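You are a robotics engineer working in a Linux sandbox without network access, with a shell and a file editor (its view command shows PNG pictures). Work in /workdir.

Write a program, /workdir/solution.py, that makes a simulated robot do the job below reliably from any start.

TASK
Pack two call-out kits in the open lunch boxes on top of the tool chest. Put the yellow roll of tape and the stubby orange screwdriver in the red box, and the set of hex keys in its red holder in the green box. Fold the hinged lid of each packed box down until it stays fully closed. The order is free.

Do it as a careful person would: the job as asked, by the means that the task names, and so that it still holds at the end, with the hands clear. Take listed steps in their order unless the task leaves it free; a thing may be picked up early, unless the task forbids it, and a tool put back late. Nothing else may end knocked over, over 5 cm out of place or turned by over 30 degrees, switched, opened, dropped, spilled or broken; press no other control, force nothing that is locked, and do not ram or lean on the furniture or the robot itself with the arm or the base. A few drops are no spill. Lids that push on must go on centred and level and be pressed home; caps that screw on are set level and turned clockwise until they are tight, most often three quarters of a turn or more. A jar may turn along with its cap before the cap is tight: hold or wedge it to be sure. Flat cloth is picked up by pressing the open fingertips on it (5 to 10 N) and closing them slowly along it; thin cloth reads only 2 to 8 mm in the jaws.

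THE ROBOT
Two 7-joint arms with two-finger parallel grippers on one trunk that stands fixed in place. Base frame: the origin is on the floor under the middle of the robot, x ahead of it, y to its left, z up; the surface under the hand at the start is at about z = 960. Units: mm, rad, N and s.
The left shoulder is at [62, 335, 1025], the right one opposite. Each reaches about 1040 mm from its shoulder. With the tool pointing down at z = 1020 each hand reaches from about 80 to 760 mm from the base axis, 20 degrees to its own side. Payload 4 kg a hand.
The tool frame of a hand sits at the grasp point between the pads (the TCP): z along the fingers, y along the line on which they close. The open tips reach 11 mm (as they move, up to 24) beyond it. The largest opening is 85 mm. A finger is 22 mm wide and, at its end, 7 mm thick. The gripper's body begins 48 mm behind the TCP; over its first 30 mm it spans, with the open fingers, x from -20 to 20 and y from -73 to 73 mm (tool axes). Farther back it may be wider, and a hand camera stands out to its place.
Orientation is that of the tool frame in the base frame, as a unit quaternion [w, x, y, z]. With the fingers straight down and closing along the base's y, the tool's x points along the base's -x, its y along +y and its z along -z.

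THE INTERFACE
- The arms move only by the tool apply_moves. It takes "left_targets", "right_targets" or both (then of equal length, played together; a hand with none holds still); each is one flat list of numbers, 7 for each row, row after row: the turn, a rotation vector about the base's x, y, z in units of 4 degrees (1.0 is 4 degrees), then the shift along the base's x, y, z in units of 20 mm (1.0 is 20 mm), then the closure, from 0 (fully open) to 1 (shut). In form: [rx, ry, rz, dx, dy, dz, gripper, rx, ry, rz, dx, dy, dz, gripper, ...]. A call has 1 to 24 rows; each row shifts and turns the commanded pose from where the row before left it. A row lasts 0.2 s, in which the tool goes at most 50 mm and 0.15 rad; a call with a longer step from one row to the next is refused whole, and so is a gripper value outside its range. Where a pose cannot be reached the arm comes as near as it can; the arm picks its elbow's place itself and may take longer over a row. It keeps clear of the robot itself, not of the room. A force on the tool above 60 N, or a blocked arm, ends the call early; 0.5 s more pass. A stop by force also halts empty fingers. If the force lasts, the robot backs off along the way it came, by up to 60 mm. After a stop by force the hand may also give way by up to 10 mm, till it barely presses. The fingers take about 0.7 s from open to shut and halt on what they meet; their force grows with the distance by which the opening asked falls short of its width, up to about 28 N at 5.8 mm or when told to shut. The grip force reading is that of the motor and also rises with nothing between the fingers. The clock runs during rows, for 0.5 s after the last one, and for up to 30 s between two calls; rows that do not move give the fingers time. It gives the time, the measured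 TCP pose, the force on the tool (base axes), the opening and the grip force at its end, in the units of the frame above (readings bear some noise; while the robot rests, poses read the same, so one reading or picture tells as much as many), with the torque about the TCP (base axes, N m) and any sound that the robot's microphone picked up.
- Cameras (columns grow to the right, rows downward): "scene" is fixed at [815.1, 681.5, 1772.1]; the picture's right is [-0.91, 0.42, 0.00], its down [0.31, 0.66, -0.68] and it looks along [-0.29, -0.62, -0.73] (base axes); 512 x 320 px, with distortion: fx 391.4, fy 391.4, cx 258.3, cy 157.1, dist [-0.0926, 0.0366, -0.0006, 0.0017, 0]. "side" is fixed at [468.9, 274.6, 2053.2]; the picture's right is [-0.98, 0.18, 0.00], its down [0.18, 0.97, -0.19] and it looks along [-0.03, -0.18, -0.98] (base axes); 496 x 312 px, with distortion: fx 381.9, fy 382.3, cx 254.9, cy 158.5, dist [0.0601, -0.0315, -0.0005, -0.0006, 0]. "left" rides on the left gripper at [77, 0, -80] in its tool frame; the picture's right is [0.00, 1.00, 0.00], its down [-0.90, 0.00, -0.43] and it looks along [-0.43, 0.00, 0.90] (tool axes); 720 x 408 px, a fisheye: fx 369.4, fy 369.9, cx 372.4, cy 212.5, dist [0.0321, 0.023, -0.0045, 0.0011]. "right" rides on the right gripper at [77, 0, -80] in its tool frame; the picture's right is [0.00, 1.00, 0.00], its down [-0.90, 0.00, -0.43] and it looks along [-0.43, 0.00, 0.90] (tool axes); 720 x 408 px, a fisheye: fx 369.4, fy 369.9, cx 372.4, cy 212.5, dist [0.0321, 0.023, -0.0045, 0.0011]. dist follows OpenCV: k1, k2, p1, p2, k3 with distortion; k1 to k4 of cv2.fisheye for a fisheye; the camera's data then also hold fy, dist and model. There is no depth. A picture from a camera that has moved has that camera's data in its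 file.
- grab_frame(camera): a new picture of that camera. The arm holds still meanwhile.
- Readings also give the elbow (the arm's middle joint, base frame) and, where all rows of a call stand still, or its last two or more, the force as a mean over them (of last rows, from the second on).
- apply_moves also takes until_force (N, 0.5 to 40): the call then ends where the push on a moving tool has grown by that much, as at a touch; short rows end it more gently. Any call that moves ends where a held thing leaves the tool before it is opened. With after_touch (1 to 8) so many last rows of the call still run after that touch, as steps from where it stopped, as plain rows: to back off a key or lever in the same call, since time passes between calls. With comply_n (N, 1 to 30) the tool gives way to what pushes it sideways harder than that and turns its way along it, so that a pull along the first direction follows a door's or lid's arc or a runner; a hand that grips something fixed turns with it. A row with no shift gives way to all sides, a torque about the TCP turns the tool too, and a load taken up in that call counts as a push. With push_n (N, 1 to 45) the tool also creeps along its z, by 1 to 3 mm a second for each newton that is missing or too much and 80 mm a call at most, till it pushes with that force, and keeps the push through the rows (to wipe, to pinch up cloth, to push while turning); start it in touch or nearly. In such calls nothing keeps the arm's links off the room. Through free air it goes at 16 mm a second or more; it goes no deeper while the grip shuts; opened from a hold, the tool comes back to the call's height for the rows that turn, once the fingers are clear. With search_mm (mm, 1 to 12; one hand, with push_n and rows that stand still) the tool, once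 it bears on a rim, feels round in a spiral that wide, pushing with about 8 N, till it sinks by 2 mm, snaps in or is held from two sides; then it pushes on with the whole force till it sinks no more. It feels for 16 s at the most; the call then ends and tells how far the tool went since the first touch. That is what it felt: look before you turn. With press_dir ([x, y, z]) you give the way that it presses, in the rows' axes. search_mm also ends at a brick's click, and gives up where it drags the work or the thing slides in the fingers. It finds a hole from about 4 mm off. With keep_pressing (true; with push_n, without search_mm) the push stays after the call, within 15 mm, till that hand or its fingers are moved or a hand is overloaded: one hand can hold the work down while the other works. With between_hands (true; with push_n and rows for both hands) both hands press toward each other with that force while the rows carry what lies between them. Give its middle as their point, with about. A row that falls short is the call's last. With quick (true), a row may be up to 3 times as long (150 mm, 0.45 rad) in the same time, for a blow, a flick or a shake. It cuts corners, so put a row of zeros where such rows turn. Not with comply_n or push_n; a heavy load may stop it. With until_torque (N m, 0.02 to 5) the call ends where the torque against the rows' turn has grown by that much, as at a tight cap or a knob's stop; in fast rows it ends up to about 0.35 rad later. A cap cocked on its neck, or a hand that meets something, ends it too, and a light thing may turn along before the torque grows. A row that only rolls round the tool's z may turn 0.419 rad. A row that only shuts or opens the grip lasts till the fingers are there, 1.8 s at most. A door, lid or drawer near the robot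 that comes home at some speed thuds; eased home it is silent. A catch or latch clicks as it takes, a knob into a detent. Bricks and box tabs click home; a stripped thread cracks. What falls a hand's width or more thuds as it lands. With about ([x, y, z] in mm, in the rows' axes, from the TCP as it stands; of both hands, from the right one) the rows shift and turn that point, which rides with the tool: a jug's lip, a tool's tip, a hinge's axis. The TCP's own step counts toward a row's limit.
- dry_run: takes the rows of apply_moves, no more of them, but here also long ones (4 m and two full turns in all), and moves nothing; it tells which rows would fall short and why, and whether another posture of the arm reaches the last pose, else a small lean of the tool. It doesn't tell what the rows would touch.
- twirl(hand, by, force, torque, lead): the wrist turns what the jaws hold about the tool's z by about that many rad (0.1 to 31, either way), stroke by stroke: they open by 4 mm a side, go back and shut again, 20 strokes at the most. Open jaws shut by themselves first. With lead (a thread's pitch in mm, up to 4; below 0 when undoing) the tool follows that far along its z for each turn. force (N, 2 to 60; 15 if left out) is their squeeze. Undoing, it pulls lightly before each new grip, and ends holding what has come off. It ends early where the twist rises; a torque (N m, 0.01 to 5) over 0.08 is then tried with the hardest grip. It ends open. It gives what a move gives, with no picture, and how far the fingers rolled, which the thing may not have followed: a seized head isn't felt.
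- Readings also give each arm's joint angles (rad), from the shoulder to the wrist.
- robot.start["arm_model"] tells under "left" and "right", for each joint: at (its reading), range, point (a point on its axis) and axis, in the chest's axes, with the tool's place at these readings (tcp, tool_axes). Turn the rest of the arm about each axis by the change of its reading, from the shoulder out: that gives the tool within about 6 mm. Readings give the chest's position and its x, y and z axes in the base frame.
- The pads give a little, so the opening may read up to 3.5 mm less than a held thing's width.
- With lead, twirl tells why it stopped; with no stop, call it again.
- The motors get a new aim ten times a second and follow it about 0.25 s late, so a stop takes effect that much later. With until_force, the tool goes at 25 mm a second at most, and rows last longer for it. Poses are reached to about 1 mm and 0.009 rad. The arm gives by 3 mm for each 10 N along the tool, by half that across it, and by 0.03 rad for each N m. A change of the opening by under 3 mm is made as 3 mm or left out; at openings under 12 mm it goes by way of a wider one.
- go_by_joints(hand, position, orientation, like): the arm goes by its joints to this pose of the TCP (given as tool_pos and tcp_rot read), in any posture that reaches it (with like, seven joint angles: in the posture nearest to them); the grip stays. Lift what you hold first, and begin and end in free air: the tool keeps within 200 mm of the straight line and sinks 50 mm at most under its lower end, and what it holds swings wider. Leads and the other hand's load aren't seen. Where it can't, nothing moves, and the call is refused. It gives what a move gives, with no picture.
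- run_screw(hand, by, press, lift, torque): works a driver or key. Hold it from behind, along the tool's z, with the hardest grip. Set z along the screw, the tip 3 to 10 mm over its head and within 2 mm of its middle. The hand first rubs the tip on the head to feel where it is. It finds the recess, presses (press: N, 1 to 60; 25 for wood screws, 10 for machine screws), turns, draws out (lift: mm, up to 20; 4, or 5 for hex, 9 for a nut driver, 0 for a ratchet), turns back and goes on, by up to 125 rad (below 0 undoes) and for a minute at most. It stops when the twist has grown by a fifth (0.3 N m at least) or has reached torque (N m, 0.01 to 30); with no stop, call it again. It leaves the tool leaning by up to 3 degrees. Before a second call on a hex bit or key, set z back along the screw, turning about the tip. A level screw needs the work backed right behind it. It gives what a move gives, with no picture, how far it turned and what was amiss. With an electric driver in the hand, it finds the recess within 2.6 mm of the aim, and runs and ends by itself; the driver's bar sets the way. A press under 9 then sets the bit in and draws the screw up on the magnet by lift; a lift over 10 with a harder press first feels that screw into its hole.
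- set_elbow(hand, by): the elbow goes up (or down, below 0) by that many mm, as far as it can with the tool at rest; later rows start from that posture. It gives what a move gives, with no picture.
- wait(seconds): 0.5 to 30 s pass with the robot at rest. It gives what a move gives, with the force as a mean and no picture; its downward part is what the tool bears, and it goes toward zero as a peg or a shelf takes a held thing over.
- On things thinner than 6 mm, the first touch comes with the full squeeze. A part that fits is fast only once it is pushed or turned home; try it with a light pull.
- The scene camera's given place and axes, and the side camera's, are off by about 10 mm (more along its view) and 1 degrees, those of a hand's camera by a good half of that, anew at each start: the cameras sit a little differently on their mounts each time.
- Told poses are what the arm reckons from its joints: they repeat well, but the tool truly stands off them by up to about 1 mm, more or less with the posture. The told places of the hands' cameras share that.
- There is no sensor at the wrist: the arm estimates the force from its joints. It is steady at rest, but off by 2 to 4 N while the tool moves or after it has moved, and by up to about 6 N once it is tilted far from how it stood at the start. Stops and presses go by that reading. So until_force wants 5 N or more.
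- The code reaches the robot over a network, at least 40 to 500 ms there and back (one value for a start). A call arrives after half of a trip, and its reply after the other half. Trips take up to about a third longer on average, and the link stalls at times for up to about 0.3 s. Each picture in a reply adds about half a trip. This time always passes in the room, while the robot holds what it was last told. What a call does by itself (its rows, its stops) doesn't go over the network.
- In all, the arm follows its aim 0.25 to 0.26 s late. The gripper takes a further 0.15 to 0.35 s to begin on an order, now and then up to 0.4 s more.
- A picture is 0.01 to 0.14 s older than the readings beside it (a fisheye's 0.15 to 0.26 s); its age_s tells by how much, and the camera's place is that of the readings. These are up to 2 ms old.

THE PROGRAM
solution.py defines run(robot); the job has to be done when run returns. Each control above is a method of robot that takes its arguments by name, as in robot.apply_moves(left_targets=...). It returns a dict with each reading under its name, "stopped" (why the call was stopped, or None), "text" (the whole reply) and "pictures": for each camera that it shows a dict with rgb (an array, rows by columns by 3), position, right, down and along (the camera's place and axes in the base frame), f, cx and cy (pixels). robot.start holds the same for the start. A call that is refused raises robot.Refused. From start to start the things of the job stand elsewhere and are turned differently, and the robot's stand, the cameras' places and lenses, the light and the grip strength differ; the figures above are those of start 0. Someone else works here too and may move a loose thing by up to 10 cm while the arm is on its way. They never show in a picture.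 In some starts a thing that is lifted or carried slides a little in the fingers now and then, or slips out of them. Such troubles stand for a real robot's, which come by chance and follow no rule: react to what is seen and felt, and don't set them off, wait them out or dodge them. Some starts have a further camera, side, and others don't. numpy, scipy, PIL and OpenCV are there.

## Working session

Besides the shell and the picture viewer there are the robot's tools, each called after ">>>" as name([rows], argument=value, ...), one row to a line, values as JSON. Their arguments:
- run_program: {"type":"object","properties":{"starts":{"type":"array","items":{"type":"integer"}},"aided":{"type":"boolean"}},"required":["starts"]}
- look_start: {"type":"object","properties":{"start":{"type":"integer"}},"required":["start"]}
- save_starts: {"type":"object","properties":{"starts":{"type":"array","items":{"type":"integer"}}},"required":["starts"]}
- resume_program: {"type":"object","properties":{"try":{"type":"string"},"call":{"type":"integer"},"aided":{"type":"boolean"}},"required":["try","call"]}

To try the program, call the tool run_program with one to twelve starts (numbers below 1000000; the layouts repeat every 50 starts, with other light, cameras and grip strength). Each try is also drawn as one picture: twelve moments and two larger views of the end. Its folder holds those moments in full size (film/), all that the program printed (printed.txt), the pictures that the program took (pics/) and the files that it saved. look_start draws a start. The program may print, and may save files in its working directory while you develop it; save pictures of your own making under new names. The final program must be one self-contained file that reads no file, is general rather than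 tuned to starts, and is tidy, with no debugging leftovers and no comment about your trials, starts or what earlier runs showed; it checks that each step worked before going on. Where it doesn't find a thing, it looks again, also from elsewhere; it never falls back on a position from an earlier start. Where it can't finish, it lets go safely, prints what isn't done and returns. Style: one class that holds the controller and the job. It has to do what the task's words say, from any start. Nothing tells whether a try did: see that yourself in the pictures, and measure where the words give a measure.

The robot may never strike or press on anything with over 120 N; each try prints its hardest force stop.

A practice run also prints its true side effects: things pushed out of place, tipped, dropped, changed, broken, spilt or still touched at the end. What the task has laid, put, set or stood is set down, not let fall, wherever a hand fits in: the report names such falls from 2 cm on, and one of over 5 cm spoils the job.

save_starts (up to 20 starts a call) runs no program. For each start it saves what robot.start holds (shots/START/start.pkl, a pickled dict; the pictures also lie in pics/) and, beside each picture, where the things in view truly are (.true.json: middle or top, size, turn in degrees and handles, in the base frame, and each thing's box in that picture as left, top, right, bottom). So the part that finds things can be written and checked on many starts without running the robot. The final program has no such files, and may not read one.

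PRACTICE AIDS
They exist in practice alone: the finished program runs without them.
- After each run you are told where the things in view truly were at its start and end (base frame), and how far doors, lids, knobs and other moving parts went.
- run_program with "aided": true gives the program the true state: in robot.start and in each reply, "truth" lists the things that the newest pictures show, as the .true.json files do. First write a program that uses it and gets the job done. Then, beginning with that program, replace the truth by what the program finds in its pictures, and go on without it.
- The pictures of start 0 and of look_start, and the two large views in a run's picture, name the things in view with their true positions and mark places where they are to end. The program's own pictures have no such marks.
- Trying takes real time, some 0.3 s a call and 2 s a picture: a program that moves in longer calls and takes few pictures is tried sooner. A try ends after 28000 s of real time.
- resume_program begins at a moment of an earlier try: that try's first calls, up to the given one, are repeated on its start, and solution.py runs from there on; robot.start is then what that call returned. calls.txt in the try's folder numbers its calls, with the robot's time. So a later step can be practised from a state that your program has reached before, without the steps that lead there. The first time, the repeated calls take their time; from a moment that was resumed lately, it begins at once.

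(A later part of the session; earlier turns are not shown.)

```bash
cd /workdir; ls; ls dev runs; wc -l dev/packer.py; sed -n 1,420p dev/packer.py
```

```text
dev
pics
runs
shots
solution.py
start0
dev:
__pycache__
boxfit.pkl
cal.py
colstat.py
crops.py
d2.py
d3.py
d4.py
dbg.py
fitbox.py
items.py
lib.py
list.py
maps.py
mont.py
mounts.py
mp.py
ov.py
packer.py
tperc.py
tplan.py
ws.py

runs:
003_start0
004_start0
005_start0
006_start0
007_start0
007_start7
007_start8
008_start52
008_start53
008_start55
008_start59
008_start72
008_start73
008_start76
008_start81
934 dev/packer.py
"""Packs two call-out kits into the lunch boxes on the tool chest and shuts the lids.

Things are found by matching coloured 3D models to the hand cameras' pictures.
Grasps, places and paths are chosen by their clearance from all that was found.
Lengths are in mm, angles in rad; a pose is a 4 x 4 matrix in the base frame.
"""
from types import SimpleNamespace

import cv2
import numpy as np
from scipy.ndimage import map_coordinates
from scipy.sparse.csgraph import dijkstra
from scipy.spatial.transform import Rotation

DEG = np.pi / 180
SIDE = {"left": 1, "right": -1}
OTHER = {"left": "right", "right": "left"}
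RED, ORANGE, YELLOW, GREEN, BLUE, STEEL, DULL = range(7)

MAT = 960.0                       # height of the chest's top
CHEST = (225.0, 334.0)            # half sizes of its rim
BOX = (105.0, 70.0, 26.5)         # half sizes and corner radius of a box's rim
BOX_RINGS = ((0.0, 9.8), (7.0, 5.5), (43.0, 0.0))                 # height, inset
LID_RINGS = ((0.0, 0.0), (22.3, 3.4), (26.3, 7.5), (29.4, 17.0))
BOX_FLOOR, LID_HEIGHT = 3.0, 29.4
HINGE = (71.8, 44.0)              # its y and z in the box's frame
LID_OPEN = 105 * DEG

UPPER_ARM, FOREARM, HAND = 420.8, 314.3, 309.5
WIDE = 85.0                       # largest opening of the jaws
PADS = 20                         # how many of a hand's balls make up its pads
BARRED = 100.0                    # the cost of what cannot be done
HOVER = 70.0                      # height of the hand over a grasp or a place

# Tool poses of the left hand, mirrored for the right: x, y, z, heading, tilt, roll.
PARK = (400, 400, 1330, -35, 45, 0)
LOOKOUTS = ((450, 130, 1360, -5, 45, 0), (590, 70, 1280, -20, 30, 65),
            (610, 310, 1300, -15, 28, -55))
MORE_LOOKOUTS = ((430, 220, 1240, -15, 15, 0), (680, 170, 1260, -15, 40, -100),
                 (660, 330, 1260, 0, 35, 100))


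def shift(x=0.0, y=0.0, z=0.0):
    """Translations; array arguments give an array of poses."""
    vector = np.stack(np.broadcast_arrays(x, y, z), -1)
    pose = np.tile(np.eye(4), vector.shape[:-1] + (1, 1))
    pose[..., :3, 3] = vector
    return pose


def turn(x=0.0, y=0.0, z=0.0):
    """Rotations by a rotation vector; array arguments give an array of poses."""
    vector = np.stack(np.broadcast_arrays(x, y, z), -1).astype(float)
    pose = np.tile(np.eye(4), vector.shape[:-1] + (1, 1))
    matrix = Rotation.from_rotvec(vector.reshape(-1, 3)).as_matrix()
    pose[..., :3, :3] = matrix.reshape(vector.shape[:-1] + (3, 3))
    return pose


def moved(pose, points):
    """The points (n x 3) as each of the poses carries them."""
    return points @ pose[..., :3, :3].swapaxes(-1, -2) + pose[..., None, :3, 3]


def combos(*axes):
    """All combinations of the values, as one flat array for each axis."""
    return [axis.ravel() for axis in np.meshgrid(*axes, indexing="ij")]


def ramp(value, zero, one):
    return np.clip((value - zero) / (one - zero), 0, 1)


def outline(a, b, corner, z, inset=0.0, count=5):
    """Points round a rectangle with rounded corners, count on each corner."""
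    angle = (np.linspace(0, 1, count) + np.arange(4)[:, None]).ravel() * np.pi / 2
    sx, sy = np.repeat([[1, -1, -1, 1], [1, 1, -1, -1]], count, axis=1)
    radius = corner - inset
    return np.c_[sx * (a - corner) + radius * np.cos(angle),
                 sy * (b - corner) + radius * np.sin(angle), np.full(4 * count, z)]


def around(a, b, corner, z, inset, spacing):
    """Evenly spaced points on such an outline."""
    corners = outline(a, b, max(corner, inset), z, inset)
    corners = np.vstack([corners, corners[:1]])
    run = np.r_[0, np.cumsum(np.linalg.norm(np.diff(corners, axis=0), axis=1))]
    stops = np.linspace(0, run[-1], int(run[-1] / spacing) + 1, endpoint=False)
    return np.stack([np.interp(stops, run, column) for column in corners.T], 1)


def risk(room):
    """The cost of passing something at this distance."""
    return 6 * np.exp(-np.maximum(room, -25) / 5)


DOWN = turn(x=np.pi)


class KitPacker:
    """Finds the things on the chest, packs the boxes and shuts them."""

    def __init__(self, robot):
        self.robot = robot
        self.state = robot.start
        self.rng = np.random.default_rng(0)
        self.jaws = {hand: WIDE for hand in SIDE}           # openings asked for
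        self.held = None                                    # hand, item and grip while carrying
        self.mount = {hand: np.zeros(6) for hand in SIDE}   # camera corrections
        self.clicks = 0
        body = np.array(robot.start["chest axes"]).T
        self.shoulder = {hand: body @ robot.start["arm_model"][hand]["point"][1]
                         + robot.start["chest position"] for hand in SIDE}
        self.chest = self.thing("tool chest", [self.chest_shape()])
        red = self.thing("red box", [self.box_shape(RED, LID_OPEN)], colour=RED, shut=False)
        green = self.thing("green box", [self.box_shape(GREEN, LID_OPEN)], colour=GREEN, shut=False)
        self.boxes = [red, green]
        self.items = [self.thing("tape", self.tape_shapes(), box=red),
                      self.thing("screwdriver", self.driver_shapes(), box=red),
                      self.thing("hex key set", self.key_set_shapes(), box=green)]
        self.socket = self.thing("socket", [self.socket_shape()])
        self.things = self.boxes + self.items + [self.socket]

    # ------------------------------------------------------------------ models

    @staticmethod
    def thing(name, shapes, **more):
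        """Something to be found; it has one shape for each way in which it can lie."""
        return SimpleNamespace(name=name, shapes=shapes, shape=shapes[0], pose=None,
                               lost=True, **more)

    @staticmethod
    def marks(points, normals, colour, wanted=True):
        """Surface points that show a colour (or must not): point, normal, colour, sense."""
        rows = np.zeros((len(points), 8))
        rows[:, :3], rows[:, 3:6], rows[:, 6:] = points, normals, (colour, wanted)
        return rows

    def ring(self, radius, z, slope, colour, wanted=True, count=12):
        """Marks round the z axis; slope is the normal's angle from +z in degrees."""
        spokes = turn(z=np.arange(count) * 2 * np.pi / count)[:, :3, :3]
        normal = (np.sin(slope * DEG), 0, np.cos(slope * DEG))
        return self.marks(spokes @ (radius, 0, z), spokes @ normal, colour, wanted)

    def strip(self, x0, x1, y, z, normal, colour, wanted=True, count=7):
        points = np.c_[np.linspace(x0, x1, count), np.full((count, 2), (y, z))]
        return self.marks(points, normal, colour, wanted)

    @staticmethod
    def posed(marks, pose):
        return np.c_[moved(pose, marks[:, :3]), marks[:, 3:6] @ pose[:3, :3].T, marks[:, 6:]]

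    @staticmethod
    def slab(pose, a, b, corner, height, wall=0.0, edge=0.0):
        """A solid with rounded corners that stands on its pose; with a wall, an open tube."""
        return SimpleNamespace(pose=pose, a=a, b=b, corner=corner, height=height,
                               wall=wall, edge=edge)

    def shape(self, marks, slabs, **more):
        marks = self.rng.permutation(np.vstack(marks))
        marks = marks[marks[:, 5] > -0.6]
        radius = np.hypot(marks[:, 0], marks[:, 1]).max()
        return SimpleNamespace(marks=marks, slabs=slabs, radius=radius, **more)

    def chest_shape(self):
        a, b = CHEST
        marks = []
        for quarter, (along, out) in enumerate([(a, b), (b, a)] * 2):
            for y, z, colour in ((out, 12, BLUE), (out - 14, 0, DULL)):
                side = self.strip(20 - along, along - 20, y, z, (0, 0, 1), colour, count=20)
                marks.append(self.posed(side, turn(z=quarter * np.pi / 2)))
        rim = self.slab(shift(), a + 4, b + 4, 1, 12, wall=8)
        bench = self.slab(shift(a + 320), 300, 900, 1, 45)
        bench_things = self.slab(shift(a + 425), 300, 900, 1, 900)
        post = self.slab(shift(a + 25, -b - 125), 45, 45, 1, 900)
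        cabinets = self.slab(shift(0, -b - 330), a, 300, 1, 50)
        return self.shape(marks, [rim, bench, bench_things, post, cabinets], symmetry=2)

    @staticmethod
    def lid_pose(angle):
        return shift(0, *HINGE) @ turn(x=-angle) @ shift(y=-HINGE[0])

    def lid_slabs(self, angle):
        """The lid and the catch on its front edge."""
        return [self.slab(self.lid_pose(angle), *BOX, LID_HEIGHT, edge=15),
                self.slab(self.lid_pose(angle) @ shift(0, -BOX[1], -20), 32, 4, 1, 32)]

    def box_shape(self, colour, angle):
        x, y = combos(np.linspace(-84, 84, 19), np.linspace(-50, 50, 12))
        lid = [around(*BOX, z, inset, 9) for z, inset in ((1, 1), (12, 3), (23, 5), (28, 14))]
        lid.append(np.c_[x, y, np.full(len(x), 29)])
        base = [around(*BOX, z, inset, 9) for z, inset in ((7, 6), (19, 4), (31, 3), (42, 1))]
        points = np.vstack(base + [moved(self.lid_pose(angle), np.vstack(lid))])
        walls = self.slab(shift(), *BOX, BOX_RINGS[-1][0], wall=4)
        foot = self.slab(shift(), *BOX, 12, wall=10)
        return self.shape([self.marks(points, (0, 0, 1), colour)],
                          [walls, foot] + self.lid_slabs(angle), symmetry=1, angle=angle)

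    def tape_shapes(self):
        marks = [self.ring(22, 19, 0, YELLOW), self.ring(29, 19, 0, YELLOW, count=16),
                 self.ring(31, 5, 90, YELLOW), self.ring(31, 13, 90, YELLOW),
                 self.ring(4, 19, 0, YELLOW, False, 4), self.ring(12, 19, 0, YELLOW, False)]
        return [self.shape(marks, [self.slab(shift(), 31, 31, 31, 19)],
                           symmetry=24, width=62, height=19, holds=(0,))]

    def driver_shapes(self):
        profile = ((-47, 5, 170, ORANGE), (-45.5, 11, 140, ORANGE), (-42, 15.5, 110, ORANGE),
                   (-35, 17, 90, DULL), (-25, 17, 90, DULL), (-14, 15, 80, DULL),
                   (-5, 12.5, 90, ORANGE), (2, 13.5, 90, ORANGE), (5, 8, 10, ORANGE))
        lying = shift(z=16.5) @ turn(y=np.pi / 2)
        marks = [self.posed(self.ring(r, x, slope, colour), lying) for x, r, slope, colour in profile]
        marks.append(self.strip(10, 30, 0, 17, (0, 0, 1), STEEL))
        marks += [self.strip(16, 44, y, 17, (0, 0, 1), STEEL, False, 4) for y in (-9, 9)]
        slabs = [self.slab(shift(-21), 27, 18, 8, 33, edge=14),
                 self.slab(shift(26, 0, 13), 22, 3.5, 3, 7)]
        return [self.shape(marks, slabs, symmetry=1, width=36, height=33, holds=(-25, -29, -21))]

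    def key_set_shapes(self):
        up = (0, 0, 1)
        marks = [self.strip(-43, 31, -7.5, 26, up, YELLOW), self.strip(-43, 21, 0, 26, up, BLUE)]
        for side in (-1, 1):
            marks.append(self.strip(-51, 51, 16 * side, 27.5, up, RED, count=11))
            marks += [self.strip(-50, 50, 18 * side, z, (0, side, 0), RED) for z in (4, 16)]
        return [self.shape(marks, [self.slab(shift(), 52.5, 18, 1, 28)],
                           symmetry=1, width=36, height=28, holds=(0, -14, 14, -28, 28))]

    def socket_shape(self):
        marks = [self.ring(10, 40, 0, STEEL), self.ring(18, 40, 0, STEEL, False),
                 self.ring(13.5, 22, 90, DULL), self.ring(2, 40, 0, DULL, count=4)]
        return self.shape(marks, [self.slab(shift(), 15, 15, 15, 41)], symmetry=24)

    # ------------------------------------------------------------------ pictures

    def view(self, hand, picture):
        """A picture with its colour maps and the robot's own parts that may hide things."""
        rgb = cv2.GaussianBlur(picture["rgb"].astype(np.float32), (0, 0), 0.6)
        hue, sat, value = cv2.split(cv2.cvtColor(rgb, cv2.COLOR_RGB2HSV))
        greys = value[(sat < 0.35) & (value > 25)]
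        level = np.clip(np.percentile(greys, 20), 45, 85) if greys.size else 60
        vivid = ramp(sat, 0.16, 0.28) * ramp(sat * value, 22, 45)
        bands = ((0, 14), (33, 16), (58, 15), (120, 36), (212, 24))
        maps = [vivid * ramp(np.abs((hue - middle + 180) % 360 - 180), half + 4, half - 4)
                for middle, half in bands]
        per_mm = picture["f"] / (picture["position"][2] - MAT)
        disc = cv2.getStructuringElement(cv2.MORPH_ELLIPSE, (int(7 * per_mm) * 2 + 1,) * 2)
        line = np.maximum(cv2.morphologyEx(value, cv2.MORPH_TOPHAT, disc),
                          cv2.morphologyEx(sat * value, cv2.MORPH_BLACKHAT, disc))
        maps.append(ramp(line, 15, 45) * ramp(sat, 0.45, 0.3))
        maps.append(ramp(value / level, 2.6, 1.9) * ramp(sat * value, 65, 35))
        red, green, blue = cv2.split(rgb)
        redness, greenness = red - np.maximum(green, blue), green - np.maximum(red, blue)
        is_red = (redness > 0.22 * value + 6) & (np.abs(green - blue) < 0.45 * redness)
        camera = np.eye(4)
        camera[:3] = np.c_[picture["right"], picture["down"], picture["along"], picture["position"]]
        return SimpleNamespace(
            hand=hand, picture=picture, camera=camera, size=value.shape,
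            maps={blur: np.stack([cv2.GaussianBlur(np.uint8(255 * m), (0, 0), mm * per_mm)
                                  for m in maps]) for blur, mm in (("coarse", 5), ("fine", 1.2))},
            tint={RED: (redness, is_red), GREEN: (greenness, greenness > 0.13 * value + 5)},
            robot=np.vstack([self.arm_now(arm) for arm in SIDE]))

    def camera(self, view):
        mount = self.mount[view.hand]
        return view.camera @ shift(*mount[:3]) @ turn(*mount[3:] / 1000)

    def project(self, view, points):
        """Pixels of the points in a fisheye picture, and their distances."""
        camera, lens = self.camera(view), view.picture
        x, y, z = np.moveaxis((points - camera[:3, 3]) @ camera[:3, :3], -1, 0)
        off_axis = np.sqrt(x * x + y * y) + 1e-9
        angle = np.minimum(np.arctan2(off_axis, z), 1.6)
        scale = angle * np.polyval([*lens["dist"][::-1], 1], angle * angle) / off_axis
        pixels = np.stack([lens["f"] * x * scale + lens["cx"], lens["fy"] * y * scale + lens["cy"]], -1)
        return pixels, np.sqrt(off_axis * off_axis + z * z)

    def cover(self, view, thing):
        """Distances, at a quarter of the picture's size, of all that can hide the thing."""
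        balls = [view.robot]
        for other in self.things:
            if other is not thing and other.pose is not None:
                points = moved(other.pose, other.shape.marks[:, :3])
                balls.append(np.c_[points, np.full(len(points), 6.0)])
        balls = np.vstack(balls)
        pixels, distance = self.project(view, balls[:, :3])
        radius = view.picture["f"] * balls[:, 3] / distance
        height, width = view.size
        near = (np.abs(pixels - (width / 2, height / 2)) < (width / 2, height / 2) + radius[:, None]).all(1)
        near &= distance > 2 * balls[:, 3]
        depth = np.full((height // 4 + 1, width // 4 + 1), np.inf, np.float32)
        for i in np.flatnonzero(near)[np.argsort(-distance[near])]:
            cv2.circle(depth, (int(pixels[i, 0] * 4), int(pixels[i, 1] * 4)), int(radius[i] * 4),
                       float(distance[i]), -1, shift=4)
        return depth

    @staticmethod
    def in_sight(view, cover, pixels, distance):
        """Which points the view shows, and their nearest rows and columns."""
        height, width = view.size
        column = np.clip(pixels[..., 0] + 0.5, 0, width - 1).astype(int)
        row = np.clip(pixels[..., 1] + 0.5, 0, height - 1).astype(int)
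        framed = (column > 0) & (column < width - 1) & (row > 0) & (row < height - 1)
        return framed & (distance < cover[row // 4, column // 4] + 8), row, column

    def agreement(self, marks, poses, sights, blur):
        """How well the marks match at each pose (0 to 1), and the share that the best view shows."""
        points = moved(poses, marks[:, :3])
        normals = marks[:, 3:6] @ poses[:, :3, :3].swapaxes(1, 2)
        colour, wanted = marks[:, 6].astype(int), marks[:, 7] > 0
        kind = 2 * colour + wanted
        groups = (kind[:, None] == np.unique(kind)).astype(float)
        hits = looks = shown = most = 0
        for view, cover in sights:
            pixels, distance = self.project(view, points)
            visible, row, column = self.in_sight(view, cover, pixels, distance)
            towards = self.camera(view)[:3, 3] - points
            facing = ramp(np.einsum("mnk,mnk->mn", towards, normals) / distance, 0.1, 0.4)
            weight = visible * facing * (400 / distance) ** 2
            found = view.maps[blur][colour, row, column] / 255
            hits = hits + (weight * np.where(wanted, found, 1 - found)) @ groups
            looks = looks + weight @ groups
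            clear = visible * facing * ramp(distance, 680, 520)
            shown = np.maximum(shown, clear.sum(1) / (facing.sum(1) + 1e-6))
        doubt = 0.05 * groups.sum(0)
        share = (hits + 0.2 * doubt) / (looks + doubt)
        return np.exp(np.log(share + 0.02).mean(1)), shown

    def rough_scores(self, marks, poses, sights):
        return np.concatenate([self.agreement(marks, part, sights, "coarse")[0]
                               for part in np.array_split(poses, len(poses) // 300 + 1)])

    def polish(self, shape, pose, sights, steps=(4, 2, 1, 0.5)):
        """Climbs to the best match near a pose; gives the pose, its score and the share shown."""
        x, y, spin = combos((0, -1, 1), (0, -1, 1), (0, -1, 1) if shape.symmetry < 24 else (0,))
        for step in steps:
            for _ in range(6):
                poses = pose @ shift(step * x, step * y) @ turn(z=step * spin / shape.radius)
                score, shown = self.agreement(shape.marks[:150], poses, sights,
                                              "coarse" if step > 3 else "fine")
                best = score.argmax()
                pose = poses[best]
                if best == 0:
                    break
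        return pose, score[best], shown[best]

    def support(self, x, y):
        """Height of what a small thing rests on: the floor of a box, or the mat."""
        z = np.full(np.shape(x), MAT)
        for box in self.boxes:
            if box.pose is not None:
                local = moved(np.linalg.inv(box.pose), np.stack([x, y, z], -1).reshape(-1, 3))
                z = z + BOX_FLOOR * (np.abs(local[:, :2]) < BOX[:2]).all(1).reshape(z.shape)
        return z

    def candidates(self, shape, sights, spots, keep, count):
        """The best distinct matches of a shape near the spots: pose, score, share shown."""
        marks = shape.marks[:120]
        spun = np.vstack([self.posed(part, turn(z=2.4 * i))
                          for i, part in enumerate(np.array_split(np.vstack([marks, marks]), 30))])
        rough = self.rough_scores(spun, spots, sights)
        yaws = turn(z=np.arange(24 // shape.symmetry) * np.pi / 12)
        poses = (spots[np.argsort(-rough)[:keep], None] @ yaws).reshape(-1, 4, 4)
        score = self.rough_scores(marks, poses, sights)
        found = []
        for _ in range(count):
            first = poses[score.argmax()]
            match = self.polish(shape, first, sights, (8, 4, 2, 1, 0.5))
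            if all(self.apart(match[0], other[0], shape) > 0.2 * shape.radius for other in found):
                found.append(match)
            for pose in (first, match[0]):
                score[self.apart(poses, pose, shape) < 0.5 * shape.radius] = 0
        return sorted(found, key=lambda match: -match[1])

    @staticmethod
    def apart(poses, pose, shape):
        """About how far the shape's points lie apart between the poses."""
        gap = np.linalg.norm(poses[..., :3, 3] - pose[:3, 3], axis=-1)
        spin = np.linalg.norm(poses[..., :3, 0] - pose[:3, 0], axis=-1)
        return gap + shape.radius * spin * (shape.symmetry < 24)

    def mat_spots(self, step, margin):
        """Positions all over the chest's top."""
        x, y = combos(*[np.arange(margin - half, half - margin + 1, step) for half in CHEST])
        return self.chest.pose @ shift(x, y)

    def find_chest(self, views):
        sights = [(view, self.cover(view, self.chest)) for view in views]
        x, y, yaw = combos(np.arange(450, 780, 8), np.arange(-160, 161, 8), np.array([-4, 0, 4]) * DEG)
        poses, shape = shift(x, y, MAT) @ turn(z=yaw), self.chest.shape
        score = self.rough_scores(shape.marks[:120], poses, sights)
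        pose, score, _ = self.polish(shape, poses[score.argmax()], sights)
        if score > 0.4:
            self.chest.pose, self.chest.lost = pose, False

    def find_small(self, thing, views):
        """Searches the whole top for an item or the socket."""
        sights = [(view, self.cover(view, thing)) for view in views]
        spots = self.mat_spots(8, 12)
        spots[:, 2, 3] = self.support(spots[:, 0, 3], spots[:, 1, 3])
        matches = [(*self.candidates(shape, sights, spots, 150, 8)[0], shape) for shape in thing.shapes]
        pose, score, shown, shape = max(matches, key=lambda match: match[1])
        thing.lost = score < 0.62 or shown < 0.5
        if not thing.lost:
            thing.pose, thing.shape = pose, shape
        self.note("search", thing.name, score, shown, pose[:3, 3])

    def track_small(self, thing, views):
        """Checks an item or the socket where it was last seen, and searches if it is gone."""
        if not thing.lost:
            sights = [(view, self.cover(view, thing)) for view in views]
            pose, score, shown = self.polish(thing.shape, thing.pose, sights)
            self.note("track", thing.name, score, shown, pose[:3, 3])
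            if shown < 0.6:
                return
            if score > 0.6:
                thing.pose = pose
                return
        self.find_small(thing, views)

    # ------------------------------------------------------------------ box outlines
```

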